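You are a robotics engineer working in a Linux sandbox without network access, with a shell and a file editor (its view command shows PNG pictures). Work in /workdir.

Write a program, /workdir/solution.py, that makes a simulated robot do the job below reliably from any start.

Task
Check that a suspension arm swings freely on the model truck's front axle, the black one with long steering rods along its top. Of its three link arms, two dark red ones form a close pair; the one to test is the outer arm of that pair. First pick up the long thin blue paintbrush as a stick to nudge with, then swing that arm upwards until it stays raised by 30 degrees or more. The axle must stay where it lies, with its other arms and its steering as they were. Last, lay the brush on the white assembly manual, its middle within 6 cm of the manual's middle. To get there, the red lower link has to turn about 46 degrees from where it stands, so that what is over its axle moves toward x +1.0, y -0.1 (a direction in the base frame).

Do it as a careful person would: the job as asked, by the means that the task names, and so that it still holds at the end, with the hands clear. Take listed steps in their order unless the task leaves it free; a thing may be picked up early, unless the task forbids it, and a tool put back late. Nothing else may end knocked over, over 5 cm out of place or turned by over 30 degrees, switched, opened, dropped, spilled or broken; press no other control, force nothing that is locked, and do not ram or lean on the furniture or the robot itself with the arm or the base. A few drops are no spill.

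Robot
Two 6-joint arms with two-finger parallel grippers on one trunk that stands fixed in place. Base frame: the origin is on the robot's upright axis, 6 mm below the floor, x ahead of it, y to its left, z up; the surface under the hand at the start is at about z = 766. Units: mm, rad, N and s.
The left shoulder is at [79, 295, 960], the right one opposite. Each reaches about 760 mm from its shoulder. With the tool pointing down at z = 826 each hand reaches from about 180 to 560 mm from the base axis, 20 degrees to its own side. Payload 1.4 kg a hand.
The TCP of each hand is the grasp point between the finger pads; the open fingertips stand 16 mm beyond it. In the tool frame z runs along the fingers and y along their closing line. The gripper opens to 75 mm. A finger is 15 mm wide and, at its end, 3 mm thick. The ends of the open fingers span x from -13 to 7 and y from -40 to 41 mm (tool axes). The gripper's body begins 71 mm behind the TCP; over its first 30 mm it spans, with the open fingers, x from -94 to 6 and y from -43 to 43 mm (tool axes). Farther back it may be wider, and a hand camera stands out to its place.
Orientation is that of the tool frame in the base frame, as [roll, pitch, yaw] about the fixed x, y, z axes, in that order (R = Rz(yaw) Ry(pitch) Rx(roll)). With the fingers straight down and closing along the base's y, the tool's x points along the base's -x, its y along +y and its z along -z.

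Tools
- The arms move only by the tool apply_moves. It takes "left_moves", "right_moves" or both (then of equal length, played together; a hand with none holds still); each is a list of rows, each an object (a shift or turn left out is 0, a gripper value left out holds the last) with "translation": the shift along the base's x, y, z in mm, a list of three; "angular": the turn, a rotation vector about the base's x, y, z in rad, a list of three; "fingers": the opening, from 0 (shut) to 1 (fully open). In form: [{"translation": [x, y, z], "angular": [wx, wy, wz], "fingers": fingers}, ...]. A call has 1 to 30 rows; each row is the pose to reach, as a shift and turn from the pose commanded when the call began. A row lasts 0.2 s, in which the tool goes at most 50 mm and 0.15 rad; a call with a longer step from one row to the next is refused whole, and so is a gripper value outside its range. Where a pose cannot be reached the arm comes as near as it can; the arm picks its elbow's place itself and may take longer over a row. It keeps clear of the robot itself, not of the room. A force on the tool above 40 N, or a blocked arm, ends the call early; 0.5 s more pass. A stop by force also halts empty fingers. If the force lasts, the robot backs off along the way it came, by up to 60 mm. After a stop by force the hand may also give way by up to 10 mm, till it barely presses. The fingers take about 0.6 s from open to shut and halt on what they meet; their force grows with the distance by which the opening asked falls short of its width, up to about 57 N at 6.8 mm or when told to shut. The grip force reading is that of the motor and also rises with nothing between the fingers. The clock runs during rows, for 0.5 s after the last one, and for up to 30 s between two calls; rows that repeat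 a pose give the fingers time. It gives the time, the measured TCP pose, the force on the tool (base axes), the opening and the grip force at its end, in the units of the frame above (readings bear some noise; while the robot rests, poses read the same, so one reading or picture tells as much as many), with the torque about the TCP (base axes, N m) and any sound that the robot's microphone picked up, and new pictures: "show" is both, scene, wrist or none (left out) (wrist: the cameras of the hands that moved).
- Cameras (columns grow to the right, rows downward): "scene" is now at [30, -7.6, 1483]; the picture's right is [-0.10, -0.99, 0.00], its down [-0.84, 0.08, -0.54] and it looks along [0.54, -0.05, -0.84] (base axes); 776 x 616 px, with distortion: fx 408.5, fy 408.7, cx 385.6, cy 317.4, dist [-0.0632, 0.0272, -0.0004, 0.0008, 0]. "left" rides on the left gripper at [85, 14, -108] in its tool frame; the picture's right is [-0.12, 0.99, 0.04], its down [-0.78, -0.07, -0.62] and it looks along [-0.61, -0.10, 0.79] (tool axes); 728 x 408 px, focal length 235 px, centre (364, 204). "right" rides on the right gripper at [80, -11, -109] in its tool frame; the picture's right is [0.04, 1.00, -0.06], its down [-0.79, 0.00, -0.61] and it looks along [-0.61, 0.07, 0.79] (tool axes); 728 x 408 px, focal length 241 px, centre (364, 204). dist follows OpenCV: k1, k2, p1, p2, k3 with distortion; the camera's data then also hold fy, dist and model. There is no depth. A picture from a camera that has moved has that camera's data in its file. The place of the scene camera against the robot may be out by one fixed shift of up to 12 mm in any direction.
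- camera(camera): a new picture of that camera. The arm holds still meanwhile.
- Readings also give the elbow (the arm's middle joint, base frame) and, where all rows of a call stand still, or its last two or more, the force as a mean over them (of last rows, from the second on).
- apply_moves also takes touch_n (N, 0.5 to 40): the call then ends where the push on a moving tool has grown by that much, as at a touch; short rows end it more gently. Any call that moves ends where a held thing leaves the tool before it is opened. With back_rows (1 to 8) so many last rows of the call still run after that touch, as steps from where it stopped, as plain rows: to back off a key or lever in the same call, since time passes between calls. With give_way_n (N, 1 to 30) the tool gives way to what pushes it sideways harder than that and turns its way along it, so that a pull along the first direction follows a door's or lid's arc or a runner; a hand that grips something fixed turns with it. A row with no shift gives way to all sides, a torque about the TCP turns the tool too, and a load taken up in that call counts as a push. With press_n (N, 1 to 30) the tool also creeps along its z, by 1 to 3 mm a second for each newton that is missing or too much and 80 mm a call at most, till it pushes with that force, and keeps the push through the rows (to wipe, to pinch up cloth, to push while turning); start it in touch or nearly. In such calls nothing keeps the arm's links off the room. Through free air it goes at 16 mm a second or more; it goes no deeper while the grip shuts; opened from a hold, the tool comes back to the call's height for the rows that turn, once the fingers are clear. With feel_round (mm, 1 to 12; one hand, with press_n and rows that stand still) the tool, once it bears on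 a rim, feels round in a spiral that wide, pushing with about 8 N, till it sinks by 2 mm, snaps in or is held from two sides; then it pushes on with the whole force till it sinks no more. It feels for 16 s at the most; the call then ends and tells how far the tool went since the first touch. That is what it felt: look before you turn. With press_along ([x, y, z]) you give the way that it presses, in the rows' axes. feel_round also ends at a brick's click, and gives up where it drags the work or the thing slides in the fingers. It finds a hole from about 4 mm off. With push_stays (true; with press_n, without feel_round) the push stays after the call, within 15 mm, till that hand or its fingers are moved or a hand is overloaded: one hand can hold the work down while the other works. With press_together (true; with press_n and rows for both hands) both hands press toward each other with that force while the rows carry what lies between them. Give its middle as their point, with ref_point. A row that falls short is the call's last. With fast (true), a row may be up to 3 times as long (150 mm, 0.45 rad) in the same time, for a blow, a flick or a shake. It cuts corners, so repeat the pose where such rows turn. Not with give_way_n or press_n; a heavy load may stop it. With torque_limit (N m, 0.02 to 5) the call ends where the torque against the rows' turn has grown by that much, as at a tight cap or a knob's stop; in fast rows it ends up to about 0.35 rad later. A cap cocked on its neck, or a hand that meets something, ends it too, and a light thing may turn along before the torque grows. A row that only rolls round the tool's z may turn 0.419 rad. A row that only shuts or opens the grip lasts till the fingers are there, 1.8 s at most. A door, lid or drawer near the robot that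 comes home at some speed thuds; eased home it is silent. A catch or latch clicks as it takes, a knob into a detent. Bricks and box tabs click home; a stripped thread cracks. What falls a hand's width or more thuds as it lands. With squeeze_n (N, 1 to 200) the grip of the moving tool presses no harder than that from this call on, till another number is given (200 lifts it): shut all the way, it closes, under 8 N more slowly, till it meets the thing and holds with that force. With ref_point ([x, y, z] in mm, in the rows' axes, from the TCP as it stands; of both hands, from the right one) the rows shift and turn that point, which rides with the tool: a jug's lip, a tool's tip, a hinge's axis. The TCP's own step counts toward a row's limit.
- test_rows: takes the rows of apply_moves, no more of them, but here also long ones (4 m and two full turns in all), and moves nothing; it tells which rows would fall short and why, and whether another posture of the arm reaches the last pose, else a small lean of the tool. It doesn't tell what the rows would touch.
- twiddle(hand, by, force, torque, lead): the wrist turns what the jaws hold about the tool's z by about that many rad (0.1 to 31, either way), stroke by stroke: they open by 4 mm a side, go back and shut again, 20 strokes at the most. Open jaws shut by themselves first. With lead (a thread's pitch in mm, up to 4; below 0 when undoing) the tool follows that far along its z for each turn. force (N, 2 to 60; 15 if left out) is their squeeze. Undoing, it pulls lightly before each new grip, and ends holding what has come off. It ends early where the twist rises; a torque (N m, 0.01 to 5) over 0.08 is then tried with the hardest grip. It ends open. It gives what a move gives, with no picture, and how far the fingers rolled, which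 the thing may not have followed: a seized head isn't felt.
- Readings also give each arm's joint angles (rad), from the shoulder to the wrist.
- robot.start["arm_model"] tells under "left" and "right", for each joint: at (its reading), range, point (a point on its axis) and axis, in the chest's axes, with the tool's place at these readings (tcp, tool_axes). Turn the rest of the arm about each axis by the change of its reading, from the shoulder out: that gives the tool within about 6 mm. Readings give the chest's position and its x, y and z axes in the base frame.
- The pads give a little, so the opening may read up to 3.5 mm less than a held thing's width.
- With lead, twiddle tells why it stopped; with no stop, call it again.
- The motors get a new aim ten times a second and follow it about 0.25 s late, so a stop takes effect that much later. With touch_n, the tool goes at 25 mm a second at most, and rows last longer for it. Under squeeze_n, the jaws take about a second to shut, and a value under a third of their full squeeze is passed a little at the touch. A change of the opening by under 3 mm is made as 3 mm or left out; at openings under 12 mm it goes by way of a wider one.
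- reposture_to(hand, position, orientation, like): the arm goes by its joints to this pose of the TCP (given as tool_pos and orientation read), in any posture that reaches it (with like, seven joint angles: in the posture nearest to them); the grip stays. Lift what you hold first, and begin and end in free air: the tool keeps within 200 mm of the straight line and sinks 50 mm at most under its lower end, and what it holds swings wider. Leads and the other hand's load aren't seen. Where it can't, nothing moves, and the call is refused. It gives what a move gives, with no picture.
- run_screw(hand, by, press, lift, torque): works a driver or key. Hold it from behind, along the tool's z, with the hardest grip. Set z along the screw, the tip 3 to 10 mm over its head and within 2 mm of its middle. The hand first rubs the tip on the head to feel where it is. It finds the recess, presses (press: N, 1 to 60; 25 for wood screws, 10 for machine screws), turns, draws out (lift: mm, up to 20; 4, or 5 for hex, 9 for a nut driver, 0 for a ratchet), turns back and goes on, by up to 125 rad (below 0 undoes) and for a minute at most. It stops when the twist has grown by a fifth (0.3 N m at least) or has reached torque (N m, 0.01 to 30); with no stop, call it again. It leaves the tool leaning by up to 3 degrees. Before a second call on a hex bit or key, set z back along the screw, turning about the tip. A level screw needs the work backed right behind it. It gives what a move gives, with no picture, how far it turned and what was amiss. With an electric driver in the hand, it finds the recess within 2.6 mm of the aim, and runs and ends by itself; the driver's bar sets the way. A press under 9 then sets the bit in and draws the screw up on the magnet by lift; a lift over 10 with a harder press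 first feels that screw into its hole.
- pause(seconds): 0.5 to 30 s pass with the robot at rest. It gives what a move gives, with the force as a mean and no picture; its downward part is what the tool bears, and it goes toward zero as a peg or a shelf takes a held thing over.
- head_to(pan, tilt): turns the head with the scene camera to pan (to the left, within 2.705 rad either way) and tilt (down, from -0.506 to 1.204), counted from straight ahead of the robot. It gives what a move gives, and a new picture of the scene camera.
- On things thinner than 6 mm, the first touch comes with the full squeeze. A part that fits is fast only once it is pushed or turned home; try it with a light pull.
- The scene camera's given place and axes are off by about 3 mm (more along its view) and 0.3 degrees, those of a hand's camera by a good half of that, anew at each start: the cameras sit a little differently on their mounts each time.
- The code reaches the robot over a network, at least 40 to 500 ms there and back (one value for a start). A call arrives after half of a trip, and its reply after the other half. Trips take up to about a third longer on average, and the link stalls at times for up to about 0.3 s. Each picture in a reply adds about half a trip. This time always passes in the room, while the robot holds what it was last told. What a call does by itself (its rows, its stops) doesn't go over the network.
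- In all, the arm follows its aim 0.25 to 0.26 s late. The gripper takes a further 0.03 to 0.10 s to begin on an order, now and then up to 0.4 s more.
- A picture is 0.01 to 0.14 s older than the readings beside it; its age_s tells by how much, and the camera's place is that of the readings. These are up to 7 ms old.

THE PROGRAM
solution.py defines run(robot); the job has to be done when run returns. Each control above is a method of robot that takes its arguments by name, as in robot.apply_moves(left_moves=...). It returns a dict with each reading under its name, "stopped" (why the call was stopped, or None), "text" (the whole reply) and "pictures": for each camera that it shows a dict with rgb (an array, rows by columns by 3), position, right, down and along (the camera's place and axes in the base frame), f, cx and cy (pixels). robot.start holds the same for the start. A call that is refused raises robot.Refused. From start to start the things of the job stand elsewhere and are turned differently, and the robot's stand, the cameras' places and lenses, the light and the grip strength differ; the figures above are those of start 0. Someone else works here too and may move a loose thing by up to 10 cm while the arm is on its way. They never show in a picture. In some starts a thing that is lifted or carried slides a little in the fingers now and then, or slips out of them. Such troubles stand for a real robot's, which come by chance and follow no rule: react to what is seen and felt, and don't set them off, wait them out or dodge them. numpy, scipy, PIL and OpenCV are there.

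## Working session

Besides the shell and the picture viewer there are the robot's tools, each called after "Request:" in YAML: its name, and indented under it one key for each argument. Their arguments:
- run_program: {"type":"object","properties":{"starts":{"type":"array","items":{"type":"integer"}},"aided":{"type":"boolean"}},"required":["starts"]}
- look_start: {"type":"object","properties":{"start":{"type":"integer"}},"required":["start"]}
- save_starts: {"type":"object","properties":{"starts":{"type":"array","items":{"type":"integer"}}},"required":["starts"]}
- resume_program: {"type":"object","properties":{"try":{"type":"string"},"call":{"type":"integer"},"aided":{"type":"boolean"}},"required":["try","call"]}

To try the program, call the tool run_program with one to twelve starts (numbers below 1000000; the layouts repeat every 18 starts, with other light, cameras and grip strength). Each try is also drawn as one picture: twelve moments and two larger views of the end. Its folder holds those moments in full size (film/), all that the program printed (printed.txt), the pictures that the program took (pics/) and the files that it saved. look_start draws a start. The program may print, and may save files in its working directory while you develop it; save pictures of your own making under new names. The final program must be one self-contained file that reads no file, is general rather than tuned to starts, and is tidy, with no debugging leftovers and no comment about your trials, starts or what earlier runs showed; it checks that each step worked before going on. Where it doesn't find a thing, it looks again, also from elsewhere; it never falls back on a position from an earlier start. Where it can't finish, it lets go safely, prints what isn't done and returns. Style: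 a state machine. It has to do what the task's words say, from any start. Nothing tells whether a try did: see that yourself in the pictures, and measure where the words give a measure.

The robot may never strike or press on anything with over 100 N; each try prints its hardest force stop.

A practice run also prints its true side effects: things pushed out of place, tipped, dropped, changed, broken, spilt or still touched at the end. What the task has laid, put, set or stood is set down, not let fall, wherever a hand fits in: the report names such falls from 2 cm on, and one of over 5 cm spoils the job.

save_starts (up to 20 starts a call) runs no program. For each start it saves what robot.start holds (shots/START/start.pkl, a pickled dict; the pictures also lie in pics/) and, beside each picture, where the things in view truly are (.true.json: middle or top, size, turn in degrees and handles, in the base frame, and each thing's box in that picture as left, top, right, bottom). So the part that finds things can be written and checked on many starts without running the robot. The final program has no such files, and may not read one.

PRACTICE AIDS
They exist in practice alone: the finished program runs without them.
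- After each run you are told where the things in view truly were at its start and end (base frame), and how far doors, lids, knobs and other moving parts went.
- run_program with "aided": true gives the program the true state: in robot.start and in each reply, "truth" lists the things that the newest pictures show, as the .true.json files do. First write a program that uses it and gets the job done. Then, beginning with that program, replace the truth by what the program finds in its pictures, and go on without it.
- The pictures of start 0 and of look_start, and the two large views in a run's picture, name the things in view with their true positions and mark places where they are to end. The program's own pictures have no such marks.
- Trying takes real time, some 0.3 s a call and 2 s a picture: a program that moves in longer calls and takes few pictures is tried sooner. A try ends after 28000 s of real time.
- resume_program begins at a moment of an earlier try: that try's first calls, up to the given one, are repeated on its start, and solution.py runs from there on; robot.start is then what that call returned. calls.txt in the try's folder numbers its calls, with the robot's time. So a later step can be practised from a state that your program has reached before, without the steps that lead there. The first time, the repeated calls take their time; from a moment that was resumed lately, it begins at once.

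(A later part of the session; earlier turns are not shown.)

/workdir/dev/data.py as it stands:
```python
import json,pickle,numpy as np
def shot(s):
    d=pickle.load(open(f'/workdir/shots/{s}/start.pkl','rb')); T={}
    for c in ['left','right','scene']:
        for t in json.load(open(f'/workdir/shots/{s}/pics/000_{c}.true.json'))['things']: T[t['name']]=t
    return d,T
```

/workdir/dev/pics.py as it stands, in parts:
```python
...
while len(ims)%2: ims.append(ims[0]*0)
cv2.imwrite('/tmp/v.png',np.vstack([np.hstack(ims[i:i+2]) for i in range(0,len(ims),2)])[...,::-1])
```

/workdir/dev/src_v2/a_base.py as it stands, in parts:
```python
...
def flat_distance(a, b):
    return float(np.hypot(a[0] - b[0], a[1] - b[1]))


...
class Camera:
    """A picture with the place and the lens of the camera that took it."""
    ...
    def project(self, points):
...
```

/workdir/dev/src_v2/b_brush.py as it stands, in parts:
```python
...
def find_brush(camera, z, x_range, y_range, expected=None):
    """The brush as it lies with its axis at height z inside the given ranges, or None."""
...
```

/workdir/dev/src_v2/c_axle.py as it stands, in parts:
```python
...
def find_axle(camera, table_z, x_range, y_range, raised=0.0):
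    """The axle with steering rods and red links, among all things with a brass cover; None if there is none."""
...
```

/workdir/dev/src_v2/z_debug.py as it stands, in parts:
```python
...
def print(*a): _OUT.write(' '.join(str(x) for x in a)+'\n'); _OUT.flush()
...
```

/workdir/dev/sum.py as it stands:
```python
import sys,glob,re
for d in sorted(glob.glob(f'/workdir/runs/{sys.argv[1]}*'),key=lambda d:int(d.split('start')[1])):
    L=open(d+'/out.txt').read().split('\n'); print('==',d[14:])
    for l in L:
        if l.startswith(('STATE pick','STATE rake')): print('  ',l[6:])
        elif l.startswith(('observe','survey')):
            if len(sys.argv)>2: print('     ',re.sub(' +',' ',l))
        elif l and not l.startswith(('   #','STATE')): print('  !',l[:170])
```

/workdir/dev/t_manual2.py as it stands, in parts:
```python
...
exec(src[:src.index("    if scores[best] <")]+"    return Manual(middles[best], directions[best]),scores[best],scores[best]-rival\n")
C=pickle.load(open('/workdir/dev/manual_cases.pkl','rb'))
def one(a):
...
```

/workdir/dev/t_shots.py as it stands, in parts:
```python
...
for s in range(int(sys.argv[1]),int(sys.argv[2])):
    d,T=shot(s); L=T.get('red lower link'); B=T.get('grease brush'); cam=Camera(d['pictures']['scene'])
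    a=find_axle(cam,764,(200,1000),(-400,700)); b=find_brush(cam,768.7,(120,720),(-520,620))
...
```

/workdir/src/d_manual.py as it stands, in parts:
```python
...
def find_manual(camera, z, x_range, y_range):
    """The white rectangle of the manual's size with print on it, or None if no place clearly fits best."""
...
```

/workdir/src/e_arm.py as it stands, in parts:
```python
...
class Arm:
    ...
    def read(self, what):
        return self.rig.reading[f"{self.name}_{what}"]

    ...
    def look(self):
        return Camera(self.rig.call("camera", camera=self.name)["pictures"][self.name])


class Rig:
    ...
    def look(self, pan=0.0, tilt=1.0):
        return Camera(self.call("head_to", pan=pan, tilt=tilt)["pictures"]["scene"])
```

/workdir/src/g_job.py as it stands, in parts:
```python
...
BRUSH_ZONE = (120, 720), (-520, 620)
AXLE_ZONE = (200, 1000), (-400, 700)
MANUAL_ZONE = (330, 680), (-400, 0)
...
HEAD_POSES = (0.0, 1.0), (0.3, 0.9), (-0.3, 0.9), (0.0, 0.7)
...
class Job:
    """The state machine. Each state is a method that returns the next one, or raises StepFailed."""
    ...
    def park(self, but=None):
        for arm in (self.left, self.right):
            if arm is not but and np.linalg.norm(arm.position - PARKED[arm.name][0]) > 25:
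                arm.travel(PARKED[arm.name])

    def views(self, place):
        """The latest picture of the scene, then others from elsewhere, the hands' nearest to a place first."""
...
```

Request:
run_program:
  starts: [122,240,32,250,219,39,224,226]
  aided: true

```text
start 122: the program ran to its end; ended at 160 s after 92 calls; force stops 0; side effects: none; picture: runs/044_start122/film.png
truly, at the start (base frame, mm): grease brush middle [238.0, -77.0, 762.0], turned -99.0 degrees; red lower link middle [498.0, 266.0, 765.0], turned to -0.8 degrees (shut 0.0, open 53.0); assembly manual middle [473.0, -259.0, 760.0], turned -89.0 degrees; front lower link middle [499.0, 204.0, 772.0], turned to -0.6 degrees (shut 0.0, open 45.0); loop strap length middle [554.0, 8.0, 809.0], turned to -0.0 degrees (shut 0.0, open 75.0); red upper link middle [500.0, 240.0, 775.0], turned to -0.6 degrees (shut 0.0, open 55.0); loop strap length middle [552.0, 11.0, 800.0], turned to -0.1 degrees (shut 0.0, open 75.0); link bracket middle [527.0, 6.0, 762.0], turned -40.0 degrees; servo lead middle [511.0, 66.0, 762.0]; loop strap length middle [550.0, 11.0, 790.0], turned to -0.1 degrees (shut 0.0, open 75.0); loop strap length middle [550.0, 11.0, 777.0], turned to -0.0 degrees (shut 0.0, open 75.0); manual page middle [473.0, -259.0, 763.0], its own corners [[332.0, -155.0, 764.0], [337.0, -370.0, 763.0], [615.0, -363.0, 763.0], [610.0, -149.0, 764.0]], 100% lying open; drag link middle [565.0, 197.0, 807.0], turned to 0.4 degrees (shut 0.0, open -70.0); hook strap length middle [598.0, -20.0, 820.0], turned to -0.0 degrees (shut 0.0, open 75.0); hook strap length middle [591.0, -18.0, 803.0], turned to -0.0 degrees (shut 0.0, open 75.0); tie rod middle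 [570.0, 216.0, 801.0], turned to -0.0 degrees (shut 0.0, open 33.0)
truly, at the end (base frame, mm): grease brush middle [469.0, -268.0, 768.0], turned -176.0 degrees; red lower link middle [514.0, 264.0, 801.0], turned to 44.4 degrees (shut 0.0, open 53.0); assembly manual middle [473.0, -259.0, 760.0], turned -89.0 degrees; steering wheel middle [410.0, -690.0, 904.0], turned to -0.0 degrees (shut 0.0, open 35.0); receiver box middle [410.0, -582.0, 783.0], turned -83.0 degrees; upper case spine middle [467.0, 447.0, 765.0], turned to 0.2 degrees (shut 0.0, open 100.0); bit handle middle [492.0, 426.0, 774.0], turned 130.0 degrees; tool case middle [510.0, 397.0, 767.0], turned -50.0 degrees; throttle trigger middle [422.0, -732.0, 860.0], turned to -0.0 degrees (shut 0.0, open 22.0); tool case lid middle [511.0, 394.0, 762.0], turned to 0.2 degrees (shut 0.0, open 100.0); hex bit middle [526.0, 419.0, 770.0], turned 130.0 degrees; radio transmitter middle [446.0, -726.0, 865.0], turned -166.0 degrees; hex bit middle [533.0, 410.0, 770.0], turned 130.0 degrees; servo horn middle [560.0, -475.0, 800.0], turned to 25.0 degrees (shut 0.0, open 90.0); hex bit middle [541.0, 402.0, 770.0], turned 130.0 degrees; spare servo middle [551.0, -473.0, 777.0], turned -47.0 degrees
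truly, parts that move: red lower link turns from 0 (shut) to 53 (open) degrees: -0.8 at the start, -0.8 to 44.4 on the way, 44.4 at the end; front lower link turns from 0 (shut) to 45 (open) degrees: -0.6 at the start, -0.9 to -0.6 on the way, -0.9 at the end; loop strap length turns from 0 (shut) to 75 (open) degrees: -0 at the start, -0 to -0 on the way, -0 at the end; red upper link turns from 0 (shut) to 55 (open) degrees: -0.6 at the start, -0.9 to -0.6 on the way, -0.9 at the end; loop strap length turns from 0 (shut) to 75 (open) degrees: -0.1 at the start, -0.1 to -0.1 on the way, -0.1 at the end; loop strap length turns from 0 (shut) to 75 (open) degrees: -0.1 at the start, -0.1 to -0.1 on the way, -0.1 at the end; loop strap length turns from 0 (shut) to 75 (open) degrees: -0 at the start, -0 to -0 on the way, -0 at the end; drag link turns from 0 (shut) to -70 (open) degrees: 0.4 at the start, 0.4 to 0.6 on the way, 0.6 at the end

start 240: the program ran to its end; ended at 167 s after 94 calls; force stops 0; side effects: none; picture: runs/044_start240/film.png
truly, at the start (base frame, mm): grease brush middle [351.0, 73.0, 760.0], turned 26.0 degrees; red lower link middle [446.0, 369.0, 764.0], turned to -0.8 degrees (shut 0.0, open 53.0); assembly manual middle [582.0, -114.0, 758.0], turned -175.0 degrees; red upper link middle [453.0, 345.0, 773.0], turned to -0.6 degrees (shut 0.0, open 55.0); front lower link middle [459.0, 309.0, 770.0], turned to -0.6 degrees (shut 0.0, open 45.0); drag link middle [525.0, 316.0, 805.0], turned to 0.4 degrees (shut 0.0, open -70.0); tie rod middle [526.0, 335.0, 800.0], turned to -0.0 degrees (shut 0.0, open 33.0); front axle middle [514.0, 335.0, 774.0], turned 97.0 degrees; right steering knuckle middle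 [509.0, 421.0, 777.0], turned to 0.0 degrees (shut 0.0, open 32.0); servo plug middle [493.0, 234.0, 760.0], turned -9.0 degrees; left steering knuckle middle [529.0, 250.0, 777.0], turned to 0.0 degrees (shut 0.0, open 32.0); link bracket middle [492.0, 95.0, 761.0], turned 6.0 degrees; servo lead middle [497.0, 176.0, 760.0]; loop strap length middle [555.0, 123.0, 812.0], turned to -0.0 degrees (shut 0.0, open 75.0); loop strap length middle [552.0, 128.0, 807.0], turned to -0.0 degrees (shut 0.0, open 75.0); loop strap length middle [550.0, 130.0, 798.0], turned to -0.1 degrees (shut 0.0, open 75.0)
truly, at the end (base frame, mm): grease brush middle [578.0, -119.0, 766.0], turned -80.0 degrees; red lower link middle [463.0, 371.0, 801.0], turned to 46.1 degrees (shut 0.0, open 53.0); assembly manual middle [582.0, -114.0, 758.0], turned -175.0 degrees; steering wheel middle [489.0, -591.0, 903.0], turned to -0.0 degrees (shut 0.0, open 35.0); red upper link middle [453.0, 344.0, 773.0], turned to -0.9 degrees (shut 0.0, open 55.0); right front stub shaft middle [506.0, 437.0, 773.0], turned to 0.0 degrees (shut 0.0, open 360.0); right steering knuckle middle [509.0, 421.0, 777.0], turned to 0.1 degrees (shut 0.0, open 32.0); front lower link middle [459.0, 308.0, 770.0], turned to -0.9 degrees (shut 0.0, open 45.0); radio transmitter middle [536.0, -610.0, 863.0], turned -144.0 degrees; tool case middle [497.0, 602.0, 765.0], turned -94.0 degrees; tool case lid middle [496.0, 600.0, 761.0], turned to 0.2 degrees (shut 0.0, open 100.0); hex bit middle [521.0, 549.0, 769.0], turned 86.0 degrees; hex bit middle [521.0, 560.0, 769.0], turned 86.0 degrees; tie rod middle [526.0, 335.0, 800.0], turned to -0.1 degrees (shut 0.0, open 33.0); hex bit middle [520.0, 572.0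, 769.0], turned 86.0 degrees; drag link middle [525.0, 316.0, 805.0], turned to 0.6 degrees (shut 0.0, open -70.0)
truly, parts that move: red lower link turns from 0 (shut) to 53 (open) degrees: -0.8 at the start, -0.8 to 46.1 on the way, 46.1 at the end; red upper link turns from 0 (shut) to 55 (open) degrees: -0.6 at the start, -0.9 to -0.6 on the way, -0.9 at the end; front lower link turns from 0 (shut) to 45 (open) degrees: -0.6 at the start, -0.9 to -0.6 on the way, -0.9 at the end; drag link turns from 0 (shut) to -70 (open) degrees: 0.4 at the start, 0.4 to 0.6 on the way, 0.6 at the end; tie rod turns from 0 (shut) to 33 (open) degrees: -0 at the start, -0.1 to -0 on the way, -0.1 at the end; right steering knuckle turns from 0 (shut) to 32 (open) degrees: 0 at the start, 0 to 0.1 on the way, 0.1 at the end; left steering knuckle turns from 0 (shut) to 32 (open) degrees: 0 at the start, 0 to 0.1 on the way, 0.1 at the end; loop strap length turns from 0 (shut) to 75 (open) degrees: -0 at the start, -0 to -0 on the way, -0 at the end

start 32: the program ran to its end; ended at 179 s after 101 calls; force stops 0; side effects: none; picture: runs/044_start32/film.png
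truly, at the start (base frame, mm): grease brush middle [238.0, -77.0, 762.0], turned -99.0 degrees; red lower link middle [498.0, 266.0, 765.0], turned to -0.8 degrees (shut 0.0, open 53.0); assembly manual middle [473.0, -259.0, 760.0], turned -89.0 degrees; red upper link middle [500.0, 240.0, 775.0], turned to -0.6 degrees (shut 0.0, open 55.0); front lower link middle [499.0, 204.0, 772.0], turned to -0.6 degrees (shut 0.0, open 45.0); drag link middle [565.0, 197.0, 807.0], turned to 0.4 degrees (shut 0.0, open -70.0); tie rod middle [570.0, 216.0, 801.0], turned to -0.0 degrees (shut 0.0, open 33.0); front axle middle [558.0, 218.0, 775.0], turned 85.0 degrees; servo plug middle [525.0, 111.0, 761.0], turned 101.0 degrees; left steering knuckle middle [556.0, 132.0, 778.0], turned to 0.0 degrees (shut 0.0, open 32.0); left front stub shaft middle [553.0, 116.0, 774.0], turned to 0.0 degrees (shut 0.0, open 360.0); servo lead middle [511.0, 66.0, 762.0]; right steering knuckle middle [571.0, 303.0, 778.0], turned to 0.0 degrees (shut 0.0, open 32.0); tool case middle [510.0, 397.0, 767.0], turned -50.0 degrees; tool case lid middle [511.0, 394.0, 762.0], turned to 0.2 degrees (shut 0.0, open 100.0); bit handle middle [492.0, 426.0, 774.0], turned 130.0 degrees
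truly, at the end (base frame, mm): grease brush middle [485.0, -270.0, 768.0], turned -178.0 degrees; red lower link middle [512.0, 262.0, 801.0], turned to 44.0 degrees (shut 0.0, open 53.0); assembly manual middle [473.0, -259.0, 760.0], turned -89.0 degrees; steering wheel middle [410.0, -690.0, 904.0], turned to -0.0 degrees (shut 0.0, open 35.0); receiver box middle [410.0, -582.0, 783.0], turned -83.0 degrees; upper case spine middle [467.0, 447.0, 765.0], turned to 0.2 degrees (shut 0.0, open 100.0); bit handle middle [492.0, 426.0, 774.0], turned 130.0 degrees; tool case middle [510.0, 397.0, 767.0], turned -50.0 degrees; tool case lid middle [511.0, 394.0, 762.0], turned to 0.2 degrees (shut 0.0, open 100.0); throttle trigger middle [422.0, -732.0, 860.0], turned to -0.0 degrees (shut 0.0, open 22.0); hex bit middle [526.0, 419.0, 770.0], turned 130.0 degrees; hex bit middle [533.0, 410.0, 770.0], turned 130.0 degrees; radio transmitter middle [446.0, -726.0, 865.0], turned -166.0 degrees; hex bit middle [541.0, 402.0, 770.0], turned 130.0 degrees; servo horn middle [560.0, -475.0, 800.0], turned to 25.0 degrees (shut 0.0, open 90.0); spare servo middle [551.0, -473.0, 777.0], turned -47.0 degrees
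truly, parts that move: red lower link turns from 0 (shut) to 53 (open) degrees: -0.8 at the start, -0.8 to 44 on the way, 44 at the end; red upper link turns from 0 (shut) to 55 (open) degrees: -0.6 at the start, -0.9 to -0.6 on the way, -0.9 at the end; front lower link turns from 0 (shut) to 45 (open) degrees: -0.6 at the start, -0.9 to -0.6 on the way, -0.9 at the end; drag link turns from 0 (shut) to -70 (open) degrees: 0.4 at the start, 0.4 to 0.6 on the way, 0.6 at the end; tie rod turns from 0 (shut) to 33 (open) degrees: -0 at the start, -0.1 to -0 on the way, -0.1 at the end; left steering knuckle turns from 0 (shut) to 32 (open) degrees: 0 at the start, 0 to 0.1 on the way, 0.1 at the end; left front stub shaft turns from 0 (shut) to 360 (open) degrees: 0 at the start, 0 to 0 on the way, 0 at the end; right steering knuckle turns from 0 (shut) to 32 (open) degrees: 0 at the start, 0 to 0.1 on the way, 0.1 at the end

start 250: the program ran to its end; ended at 137 s after 75 calls; force stops 0; side effects: none; picture: runs/044_start250/film.png
truly, at the start (base frame, mm): grease brush middle [243.0, 57.0, 771.0], turned -49.0 degrees; red lower link middle [463.0, 239.0, 775.0], turned to -0.8 degrees (shut 0.0, open 53.0); assembly manual middle [467.0, -267.0, 769.0], turned 88.0 degrees; loop strap middle [463.0, 4.0, 813.0], turned to -0.0 degrees (shut 0.0, open 75.0); loop strap length middle [472.0, 11.0, 820.0], turned to -0.0 degrees (shut 0.0, open 75.0); hook strap middle [490.0, -31.0, 845.0], turned to -0.0 degrees (shut 0.0, open 75.0); loop strap length middle [480.0, 17.0, 824.0], turned to -0.0 degrees (shut 0.0, open 75.0); hook strap length middle [489.0, -24.0, 830.0], turned to -0.0 degrees (shut 0.0, open 75.0); loop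 strap length middle [485.0, 23.0, 823.0], turned to -0.0 degrees (shut 0.0, open 75.0); hook strap length middle [488.0, -17.0, 813.0], turned to -0.0 degrees (shut 0.0, open 75.0); loop strap length middle [489.0, 28.0, 818.0], turned to -0.0 degrees (shut 0.0, open 75.0); hook strap length middle [487.0, -12.0, 799.0], turned to -0.0 degrees (shut 0.0, open 75.0); loop strap length middle [490.0, 31.0, 809.0], turned to -0.1 degrees (shut 0.0, open 75.0); hook strap length middle [488.0, -10.0, 786.0], turned to -0.0 degrees (shut 0.0, open 75.0); loop strap length middle [490.0, 33.0, 799.0], turned to -0.1 degrees (shut 0.0, open 75.0); loop strap length middle [490.0, 33.0, 787.0], turned to -0.0 degrees (shut 0.0, open 75.0)
truly, at the end (base frame, mm): grease brush middle [463.0, -263.0, 777.0], turned 176.0 degrees; red lower link middle [477.0, 238.0, 810.0], turned to 42.8 degrees (shut 0.0, open 53.0); assembly manual middle [467.0, -267.0, 769.0], turned 88.0 degrees; steering wheel middle [414.0, -717.0, 913.0], turned to -0.0 degrees (shut 0.0, open 35.0); receiver box middle [453.0, -572.0, 793.0], turned -107.0 degrees; upper case spine middle [519.0, 499.0, 775.0], turned to 0.2 degrees (shut 0.0, open 100.0); radio transmitter middle [464.0, -706.0, 874.0], turned -109.0 degrees; bit handle middle [535.0, 468.0, 784.0], turned 108.0 degrees; tool case middle [541.0, 432.0, 777.0], turned -72.0 degrees; tool case lid middle [541.0, 429.0, 772.0], turned to 0.2 degrees (shut 0.0, open 100.0); servo horn middle [567.0, -445.0, 809.0], turned to 25.0 degrees (shut 0.0, open 90.0); spare servo middle [557.0, -445.0, 786.0], turned -37.0 degrees; hex bit middle [566.0, 448.0, 780.0], turned 108.0 degrees; manual page middle [467.0, -267.0, 772.0], its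 own corners [[603.0, -379.0, 773.0], [609.0, -164.0, 772.0], [331.0, -156.0, 772.0], [325.0, -371.0, 773.0]], 100% lying open; hex bit middle [568.0, 436.0, 780.0], turned 108.0 degrees; hex bit middle [573.0, 424.0, 780.0], turned 108.0 degrees
truly, parts that move: red lower link turns from 0 (shut) to 53 (open) degrees: -0.8 at the start, -0.8 to 42.8 on the way, 42.8 at the end; loop strap turns from 0 (shut) to 75 (open) degrees: -0 at the start, -0 to -0 on the way, -0 at the end; loop strap length turns from 0 (shut) to 75 (open) degrees: -0 at the start, -0 to -0 on the way, -0 at the end; hook strap turns from 0 (shut) to 75 (open) degrees: -0 at the start, -0 to -0 on the way, -0 at the end; loop strap length turns from 0 (shut) to 75 (open) degrees: -0 at the start, -0 to -0 on the way, -0 at the end; hook strap length turns from 0 (shut) to 75 (open) degrees: -0 at the start, -0 to -0 on the way, -0 at the end; loop strap length turns from 0 (shut) to 75 (open) degrees: -0 at the start, -0 to -0 on the way, -0 at the end; hook strap length turns from 0 (shut) to 75 (open) degrees: -0 at the start, -0 to -0 on the way, -0 at the end

start 219: the program ran to its end; ended at 192 s after 100 calls; force stops 0; side effects: none; picture: runs/044_start219/film.png
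truly, at the start (base frame, mm): grease brush middle [226.0, 38.0, 767.0], turned 84.0 degrees; red lower link middle [461.0, 348.0, 770.0], turned to -0.8 degrees (shut 0.0, open 53.0); assembly manual middle [537.0, -153.0, 765.0], turned -172.0 degrees; link bracket middle [447.0, 56.0, 767.0], turned -49.0 degrees; red upper link middle [465.0, 323.0, 779.0], turned to -0.6 degrees (shut 0.0, open 55.0); front lower link middle [467.0, 287.0, 777.0], turned to -0.6 degrees (shut 0.0, open 45.0); loop strap length middle [514.0, 92.0, 818.0], turned to -0.0 degrees (shut 0.0, open 75.0); loop strap length middle [518.0, 85.0, 819.0], turned to -0.0 degrees (shut 0.0, open 75.0); loop strap length middle [511.0, 97.0, 813.0], turned to -0.0 degrees (shut 0.0, open 75.0); loop strap length middle [508.0, 99.0, 804.0], turned to -0.1 degrees (shut 0.0, open 75.0); servo lead middle [455.0, 144.0, 766.0]; loop strap length middle [507.0, 99.0, 794.0], turned to -0.1 degrees (shut 0.0, open 75.0); loop strap length middle [507.0, 99.0, 782.0], turned to -0.0 degrees (shut 0.0, open 75.0); drag link middle [533.0, 287.0, 811.0], turned to 0.4 degrees (shut 0.0, open -70.0); tie rod middle [537.0, 306.0, 806.0], turned to -0.0 degrees (shut 0.0, open 33.0); right steering knuckle middle [529.0, 393.0, 783.0], turned to 0.0 degrees (shut 0.0, open 32.0)
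truly, at the end (base frame, mm): grease brush middle [547.0, -152.0, 772.0], turned 99.0 degrees; red lower link middle [476.0, 348.0, 806.0], turned to 44.1 degrees (shut 0.0, open 53.0); assembly manual middle [537.0, -153.0, 765.0], turned -172.0 degrees; steering wheel middle [488.0, -615.0, 909.0], turned to -0.0 degrees (shut 0.0, open 35.0); receiver box middle [488.0, -433.0, 788.0], turned -105.0 degrees; radio transmitter middle [533.0, -591.0, 869.0], turned -94.0 degrees; red upper link middle [465.0, 322.0, 779.0], turned to -0.9 degrees (shut 0.0, open 55.0); right front stub shaft middle [526.0, 409.0, 779.0], turned to 0.0 degrees (shut 0.0, open 360.0); right steering knuckle middle [527.0, 393.0, 783.0], turned to 0.1 degrees (shut 0.0, open 32.0); front lower link middle [467.0, 285.0, 776.0], turned to -0.9 degrees (shut 0.0, open 45.0); tool case middle [554.0, 502.0, 772.0], turned -79.0 degrees; tool case lid middle [553.0, 499.0, 767.0], turned to 0.2 degrees (shut 0.0, open 100.0); bit handle middle [552.0, 539.0, 780.0], turned 101.0 degrees; upper case spine middle [541.0, 572.0, 770.0], turned to 0.2 degrees (shut 0.0, open 100.0); tie rod middle [537.0, 306.0, 806.0], turned to -0.1 degrees (shut 0.0, open 33.0); drag link middle [533.0, 287.0, 811.0], turned to 0.6 degrees (shut 0.0, open -70.0)
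truly, parts that move: red lower link turns from 0 (shut) to 53 (open) degrees: -0.8 at the start, -0.8 to 44.1 on the way, 44.1 at the end; red upper link turns from 0 (shut) to 55 (open) degrees: -0.6 at the start, -0.9 to -0.6 on the way, -0.9 at the end; front lower link turns from 0 (shut) to 45 (open) degrees: -0.6 at the start, -0.9 to -0.6 on the way, -0.9 at the end; loop strap length turns from 0 (shut) to 75 (open) degrees: -0 at the start, -0 to -0 on the way, -0 at the end; loop strap length turns from 0 (shut) to 75 (open) degrees: -0 at the start, -0 to -0 on the way, -0 at the end; loop strap length turns from 0 (shut) to 75 (open) degrees: -0 at the start, -0 to -0 on the way, -0 at the end; loop strap length turns from 0 (shut) to 75 (open) degrees: -0.1 at the start, -0.1 to -0.1 on the way, -0.1 at the end; loop strap length turns from 0 (shut) to 75 (open) degrees: -0.1 at the start, -0.1 to -0.1 on the way, -0.1 at the end

start 39: the program ran to its end; ended at 220 s after 105 calls; force stops 0; side effects: none; picture: runs/044_start39/film.png
truly, at the start (base frame, mm): grease brush middle [226.0, 38.0, 767.0], turned 84.0 degrees; red lower link middle [461.0, 348.0, 770.0], turned to -0.8 degrees (shut 0.0, open 53.0); assembly manual middle [537.0, -153.0, 765.0], turned -172.0 degrees; link bracket middle [447.0, 56.0, 767.0], turned -49.0 degrees; red upper link middle [465.0, 323.0, 779.0], turned to -0.6 degrees (shut 0.0, open 55.0); front lower link middle [467.0, 287.0, 777.0], turned to -0.6 degrees (shut 0.0, open 45.0); drag link middle [533.0, 287.0, 811.0], turned to 0.4 degrees (shut 0.0, open -70.0); servo lead middle [455.0, 144.0, 766.0]; tie rod middle [537.0, 306.0, 806.0], turned to -0.0 degrees (shut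 0.0, open 33.0); loop strap length middle [514.0, 92.0, 818.0], turned to -0.0 degrees (shut 0.0, open 75.0); loop strap length middle [511.0, 97.0, 813.0], turned to -0.0 degrees (shut 0.0, open 75.0); servo plug middle [451.0, 201.0, 766.0], turned -3.0 degrees; loop strap length middle [508.0, 99.0, 804.0], turned to -0.1 degrees (shut 0.0, open 75.0); loop strap length middle [507.0, 99.0, 794.0], turned to -0.1 degrees (shut 0.0, open 75.0); front axle middle [525.0, 307.0, 780.0], turned 91.0 degrees; loop strap length middle [507.0, 99.0, 782.0], turned to -0.0 degrees (shut 0.0, open 75.0)
truly, at the end (base frame, mm): grease brush middle [533.0, -158.0, 772.0], turned -81.0 degrees; red lower link middle [475.0, 348.0, 805.0], turned to 42.9 degrees (shut 0.0, open 53.0); assembly manual middle [537.0, -153.0, 765.0], turned -172.0 degrees; steering wheel middle [488.0, -615.0, 909.0], turned to -0.0 degrees (shut 0.0, open 35.0); bind button middle [492.0, -462.0, 780.0], slid to -0.0 (shut 0.0, open 2.0); receiver box middle [488.0, -433.0, 788.0], turned -105.0 degrees; radio transmitter middle [533.0, -591.0, 869.0], turned -94.0 degrees; red upper link middle [465.0, 322.0, 779.0], turned to -0.8 degrees (shut 0.0, open 55.0); throttle trigger middle [531.0, -616.0, 864.0], turned to -0.0 degrees (shut 0.0, open 22.0); right front stub shaft middle [526.0, 409.0, 779.0], turned to 0.0 degrees (shut 0.0, open 360.0); right steering knuckle middle [528.0, 393.0, 783.0], turned to 0.1 degrees (shut 0.0, open 32.0); front lower link middle [467.0, 286.0, 776.0], turned to -0.9 degrees (shut 0.0, open 45.0); tool case middle [554.0, 502.0, 772.0], turned -79.0 degrees; tool case lid middle [553.0, 499.0, 767.0], turned to 0.2 degrees (shut 0.0, open 100.0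); upper case spine middle [541.0, 572.0, 770.0], turned to 0.2 degrees (shut 0.0, open 100.0); bit handle middle [552.0, 539.0, 780.0], turned 101.0 degrees
truly, parts that move: red lower link turns from 0 (shut) to 53 (open) degrees: -0.8 at the start, -0.8 to 42.9 on the way, 42.9 at the end; red upper link turns from 0 (shut) to 55 (open) degrees: -0.6 at the start, -0.8 to -0.6 on the way, -0.8 at the end; front lower link turns from 0 (shut) to 45 (open) degrees: -0.6 at the start, -0.9 to -0.6 on the way, -0.9 at the end; drag link turns from 0 (shut) to -70 (open) degrees: 0.4 at the start, 0.4 to 0.6 on the way, 0.6 at the end; tie rod turns from 0 (shut) to 33 (open) degrees: -0 at the start, -0.1 to -0 on the way, -0.1 at the end; loop strap length turns from 0 (shut) to 75 (open) degrees: -0 at the start, -0 to -0 on the way, -0 at the end; loop strap length turns from 0 (shut) to 75 (open) degrees: -0 at the start, -0 to -0 on the way, -0 at the end; loop strap length turns from 0 (shut) to 75 (open) degrees: -0.1 at the start, -0.1 to -0.1 on the way, -0.1 at the end

start 224: the program ran to its end; ended at 133 s after 77 calls; force stops 0; side effects: none; picture: runs/044_start224/film.png
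truly, at the start (base frame, mm): grease brush middle [284.0, 146.0, 759.0], turned -91.0 degrees; red lower link middle [480.0, 299.0, 762.0], turned to -0.8 degrees (shut 0.0, open 53.0); assembly manual middle [488.0, -201.0, 757.0], turned -107.0 degrees; hex bit middle [470.0, 419.0, 767.0], turned 59.0 degrees; red upper link middle [483.0, 273.0, 772.0], turned to -0.6 degrees (shut 0.0, open 55.0); hex bit middle [475.0, 429.0, 767.0], turned 59.0 degrees; hex bit middle [480.0, 440.0, 767.0], turned 59.0 degrees; front lower link middle [483.0, 237.0, 769.0], turned to -0.6 degrees (shut 0.0, open 45.0); hex bit middle [488.0, 448.0, 767.0], turned 59.0 degrees; tool case middle [473.0, 477.0, 763.0], turned -121.0 degrees; tool case lid middle [471.0, 475.0, 759.0], turned to 0.2 degrees (shut 0.0, open 100.0); hex bit middle [493.0, 459.0, 767.0], turned 59.0 degrees; hex bit middle [500.0, 468.0, 767.0], turned 59.0 degrees; right steering knuckle middle [550.0, 340.0, 775.0], turned to 0.0 degrees (shut 0.0, open 32.0); right front stub shaft middle [550.0, 357.0, 771.0], turned to 0.0 degrees (shut 0.0, open 360.0); bit handle middle [495.0, 503.0, 770.0], turned 59.0 degrees
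truly, at the end (base frame, mm): grease brush middle [499.0, -208.0, 764.0], turned 163.0 degrees; red lower link middle [495.0, 298.0, 797.0], turned to 43.3 degrees (shut 0.0, open 53.0); assembly manual middle [488.0, -201.0, 757.0], turned -107.0 degrees; steering wheel middle [419.0, -679.0, 901.0], turned to -0.0 degrees (shut 0.0, open 35.0); tool case middle [473.0, 477.0, 763.0], turned -121.0 degrees; tool case lid middle [471.0, 475.0, 759.0], turned to 0.2 degrees (shut 0.0, open 100.0); hex bit middle [470.0, 419.0, 767.0], turned 59.0 degrees; hex bit middle [475.0, 429.0, 767.0], turned 59.0 degrees; hex bit middle [480.0, 440.0, 767.0], turned 59.0 degrees; hex bit middle [488.0, 448.0, 767.0], turned 59.0 degrees; radio transmitter middle [469.0, -674.0, 862.0], turned -117.0 degrees; hex bit middle [493.0, 459.0, 767.0], turned 59.0 degrees; bit handle middle [495.0, 503.0, 770.0], turned 59.0 degrees; hex bit middle [500.0, 468.0, 767.0], turned 59.0 degrees; receiver box middle [507.0, -482.0, 780.0], turned -88.0 degrees; red upper link middle [483.0, 273.0, 771.0], turned to -0.9 degrees (shut 0.0, open 55.0)
truly, parts that move: red lower link turns from 0 (shut) to 53 (open) degrees: -0.8 at the start, -0.8 to 43.3 on the way, 43.3 at the end; red upper link turns from 0 (shut) to 55 (open) degrees: -0.6 at the start, -0.9 to -0.6 on the way, -0.9 at the end; front lower link turns from 0 (shut) to 45 (open) degrees: -0.6 at the start, -0.9 to -0.6 on the way, -0.9 at the end; tool case lid turns from 0 (shut) to 100 (open) degrees: 0.2 at the start, 0.2 to 0.2 on the way, 0.2 at the end; right steering knuckle turns from 0 (shut) to 32 (open) degrees: 0 at the start, 0 to 0.1 on the way, 0.1 at the end; right front stub shaft turns from 0 (shut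) to 360 (open) degrees: 0 at the start, 0 to 0 on the way, 0 at the end; loop strap length turns from 0 (shut) to 75 (open) degrees: -0 at the start, -0 to -0 on the way, -0 at the end; loop strap length turns from 0 (shut) to 75 (open) degrees: -0.1 at the start, -0.1 to -0.1 on the way, -0.1 at the end

start 226: the program ran to its end; ended at 176 s after 97 calls; force stops 0; side effects: none; picture: runs/044_start226/film.png
truly, at the start (base frame, mm): grease brush middle [349.0, 65.0, 774.0], turned 140.0 degrees; red lower link middle [460.0, 298.0, 778.0], turned to -0.8 degrees (shut 0.0, open 53.0); assembly manual middle [558.0, -195.0, 772.0], turned 98.0 degrees; red upper link middle [466.0, 273.0, 787.0], turned to -0.6 degrees (shut 0.0, open 55.0); front lower link middle [472.0, 237.0, 784.0], turned to -0.7 degrees (shut 0.0, open 45.0); drag link middle [538.0, 243.0, 819.0], turned to 0.4 degrees (shut 0.0, open -70.0); tie rod middle [539.0, 262.0, 814.0], turned to -0.0 degrees (shut 0.0, open 33.0); right steering knuckle middle [523.0, 349.0, 790.0], turned to 0.0 degrees (shut 0.0, open 32.0); front axle middle [527.0, 263.0, 787.0], turned 96.0 degrees; loop strap length middle [567.0, 50.0, 826.0], turned to -0.0 degrees (shut 0.0, open 75.0); loop strap length middle [564.0, 56.0, 821.0], turned to -0.0 degrees (shut 0.0, open 75.0); loop strap length middle [561.0, 58.0, 812.0], turned to -0.1 degrees (shut 0.0, open 75.0); loop strap length middle [559.0, 58.0, 802.0], turned to -0.1 degrees (shut 0.0, open 75.0); servo lead middle [524.0, 111.0, 774.0]; link bracket middle [556.0, -36.0, 775.0], turned -52.0 degrees; loop strap length middle [559.0, 58.0, 789.0], turned to -0.1 degrees (shut 0.0, open 75.0)
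truly, at the end (base frame, mm): grease brush middle [554.0, -209.0, 780.0], turned -72.0 degrees; red lower link middle [475.0, 299.0, 814.0], turned to 44.6 degrees (shut 0.0, open 53.0); assembly manual middle [558.0, -195.0, 772.0], turned 98.0 degrees; upper case spine middle [448.0, 509.0, 777.0], turned to 0.2 degrees (shut 0.0, open 100.0); bit handle middle [474.0, 487.0, 786.0], turned 130.0 degrees; steering wheel middle [488.0, -642.0, 916.0], turned to -0.0 degrees (shut 0.0, open 35.0); tool case middle [492.0, 458.0, 779.0], turned -50.0 degrees; tool case lid middle [493.0, 455.0, 775.0], turned to 0.2 degrees (shut 0.0, open 100.0); hex bit middle [509.0, 481.0, 783.0], turned 130.0 degrees; hex bit middle [515.0, 471.0, 783.0], turned 130.0 degrees; hex bit middle [524.0, 463.0, 783.0], turned 130.0 degrees; hex bit middle [530.0, 453.0, 783.0], turned 130.0 degrees; right front stub shaft middle [520.0, 365.0, 787.0], turned to 0.0 degrees (shut 0.0, open 360.0); hex bit middle [538.0, 444.0, 783.0], turned 130.0 degrees; right steering knuckle middle [523.0, 348.0, 790.0], turned to 0.1 degrees (shut 0.0, open 32.0); red upper link middle [466.0, 272.0, 787.0], turned to -1.0 degrees (shut 0.0, open 55.0)
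truly, parts that move: red lower link turns from 0 (shut) to 53 (open) degrees: -0.8 at the start, -0.8 to 44.6 on the way, 44.6 at the end; red upper link turns from 0 (shut) to 55 (open) degrees: -0.6 at the start, -1 to -0.6 on the way, -1 at the end; front lower link turns from 0 (shut) to 45 (open) degrees: -0.7 at the start, -1 to -0.7 on the way, -1 at the end; drag link turns from 0 (shut) to -70 (open) degrees: 0.4 at the start, 0.4 to 0.7 on the way, 0.7 at the end; tie rod turns from 0 (shut) to 33 (open) degrees: -0 at the start, -0.1 to -0 on the way, -0.1 at the end; right steering knuckle turns from 0 (shut) to 32 (open) degrees: 0 at the start, 0 to 0.1 on the way, 0.1 at the end; loop strap length turns from 0 (shut) to 75 (open) degrees: -0 at the start, -0 to -0 on the way, -0 at the end; loop strap length turns from 0 (shut) to 75 (open) degrees: -0 at the start, -0 to -0 on the way, -0 at the end
```

```bash
cd /workdir && python dev/sum.py 044 | grep -v pick_up\  ; cat > /tmp/m.py <<'E'
import sys; sys.path.insert(0,'/workdir/dev')
from data import *
exec(open('/workdir/src/a_base.py').read())
ims=[]
for s,n in [(203,'red lower link'),(221,'red lower link'),(227,'red lower link'),(234,'red lower link'),(235,'red lower link'),(239,'red lower link'),(243,'red lower link'),(252,'red lower link'),(257,'red lower link'),(216,'red lower link'),(213,'grease brush'),(243,'grease brush'),(247,'grease brush'),(215,'grease brush'),(227,'grease brush')]:
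    d,T=shot(s); cam=Camera(d['pictures']['scene']); u,v=cam.project(T[n]['centre'])
    im=cv2.getRectSubPix(cam.rgb.astype(np.uint8),(150,110),(float(u),float(v)-10)); im=cv2.resize(im,None,fx=2.4,fy=2.4,interpolation=cv2.INTER_CUBIC)
    cv2.putText(im,str(s),(4,18),0,0.6,(255,0,0),2); ims.append(im)
cv2.imwrite('/tmp/v.png',np.vstack([np.hstack(ims[i:i+5]) for i in (0,5,10)])[...,::-1])
E
python /tmp/m.py
```

```text
== 044_start32
  ! Done: the arm stays raised by 44 degrees, and the brush lies 22 mm from the manual's middle.
== 044_start39
  ! Done: the arm stays raised by 41 degrees, and the brush lies 16 mm from the manual's middle.
== 044_start122
  ! raise_link: the left arm was stopped: stopped in row 5 (left hand): the held thing left the tool; the commanded pose is now the measured one
  ! Done: the arm stays raised by 45 degrees, and the brush lies 15 mm from the manual's middle.
== 044_start219
  ! Done: the arm stays raised by 45 degrees, and the brush lies 14 mm from the manual's middle.
== 044_start224
  ! Done: the arm stays raised by 44 degrees, and the brush lies 17 mm from the manual's middle.
== 044_start226
  ! Done: the arm stays raised by 44 degrees, and the brush lies 23 mm from the manual's middle.
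== 044_start240
  ! Done: the arm stays raised by 46 degrees, and the brush lies 11 mm from the manual's middle.
== 044_start250
  ! Done: the arm stays raised by 44 degrees, and the brush lies 9 mm from the manual's middle.
```

View /tmp/v.png

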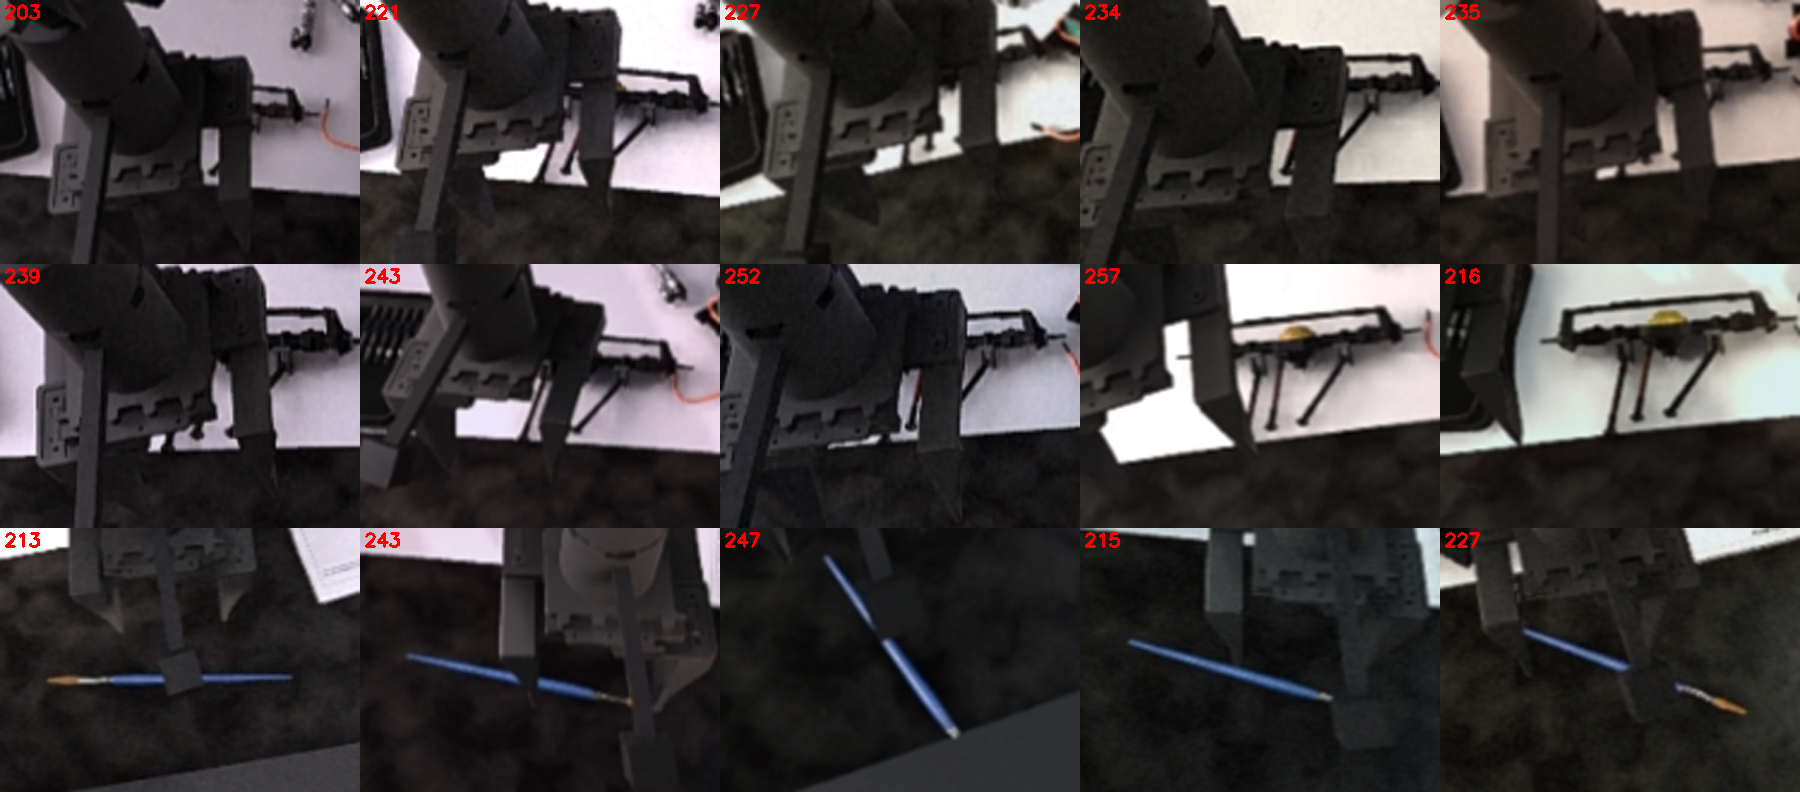

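```bash
cd /workdir && cat > dev/y_views.py <<'E'

def run(robot):
    j=Job(robot); j.park(); j.scene=j.rig.look(*HEAD_POSES[0])
    for c in j.views(np.mean(MANUAL_ZONE,axis=1)):
        m=find_manual(c,768.7,*MANUAL_ZONE); b=find_brush(c,768.7,*BRUSH_ZONE); a=find_axle(c,764,*AXLE_ZONE)
        print('VIEW',c.position,'manual',m and round(flat_distance(m.middle,TRUTH['assembly manual']['centre'])),'brush',b and round(flat_distance(b.middle,TRUTH['grease brush']['centre'])),'axle',a and round(flat_distance(a.origin,TRUTH['red lower link']['pivot'])))
E
bash dev/mk.sh src/f_nudge.py src/g_job.py dev/y_views.py
```

```text
(no output)
```

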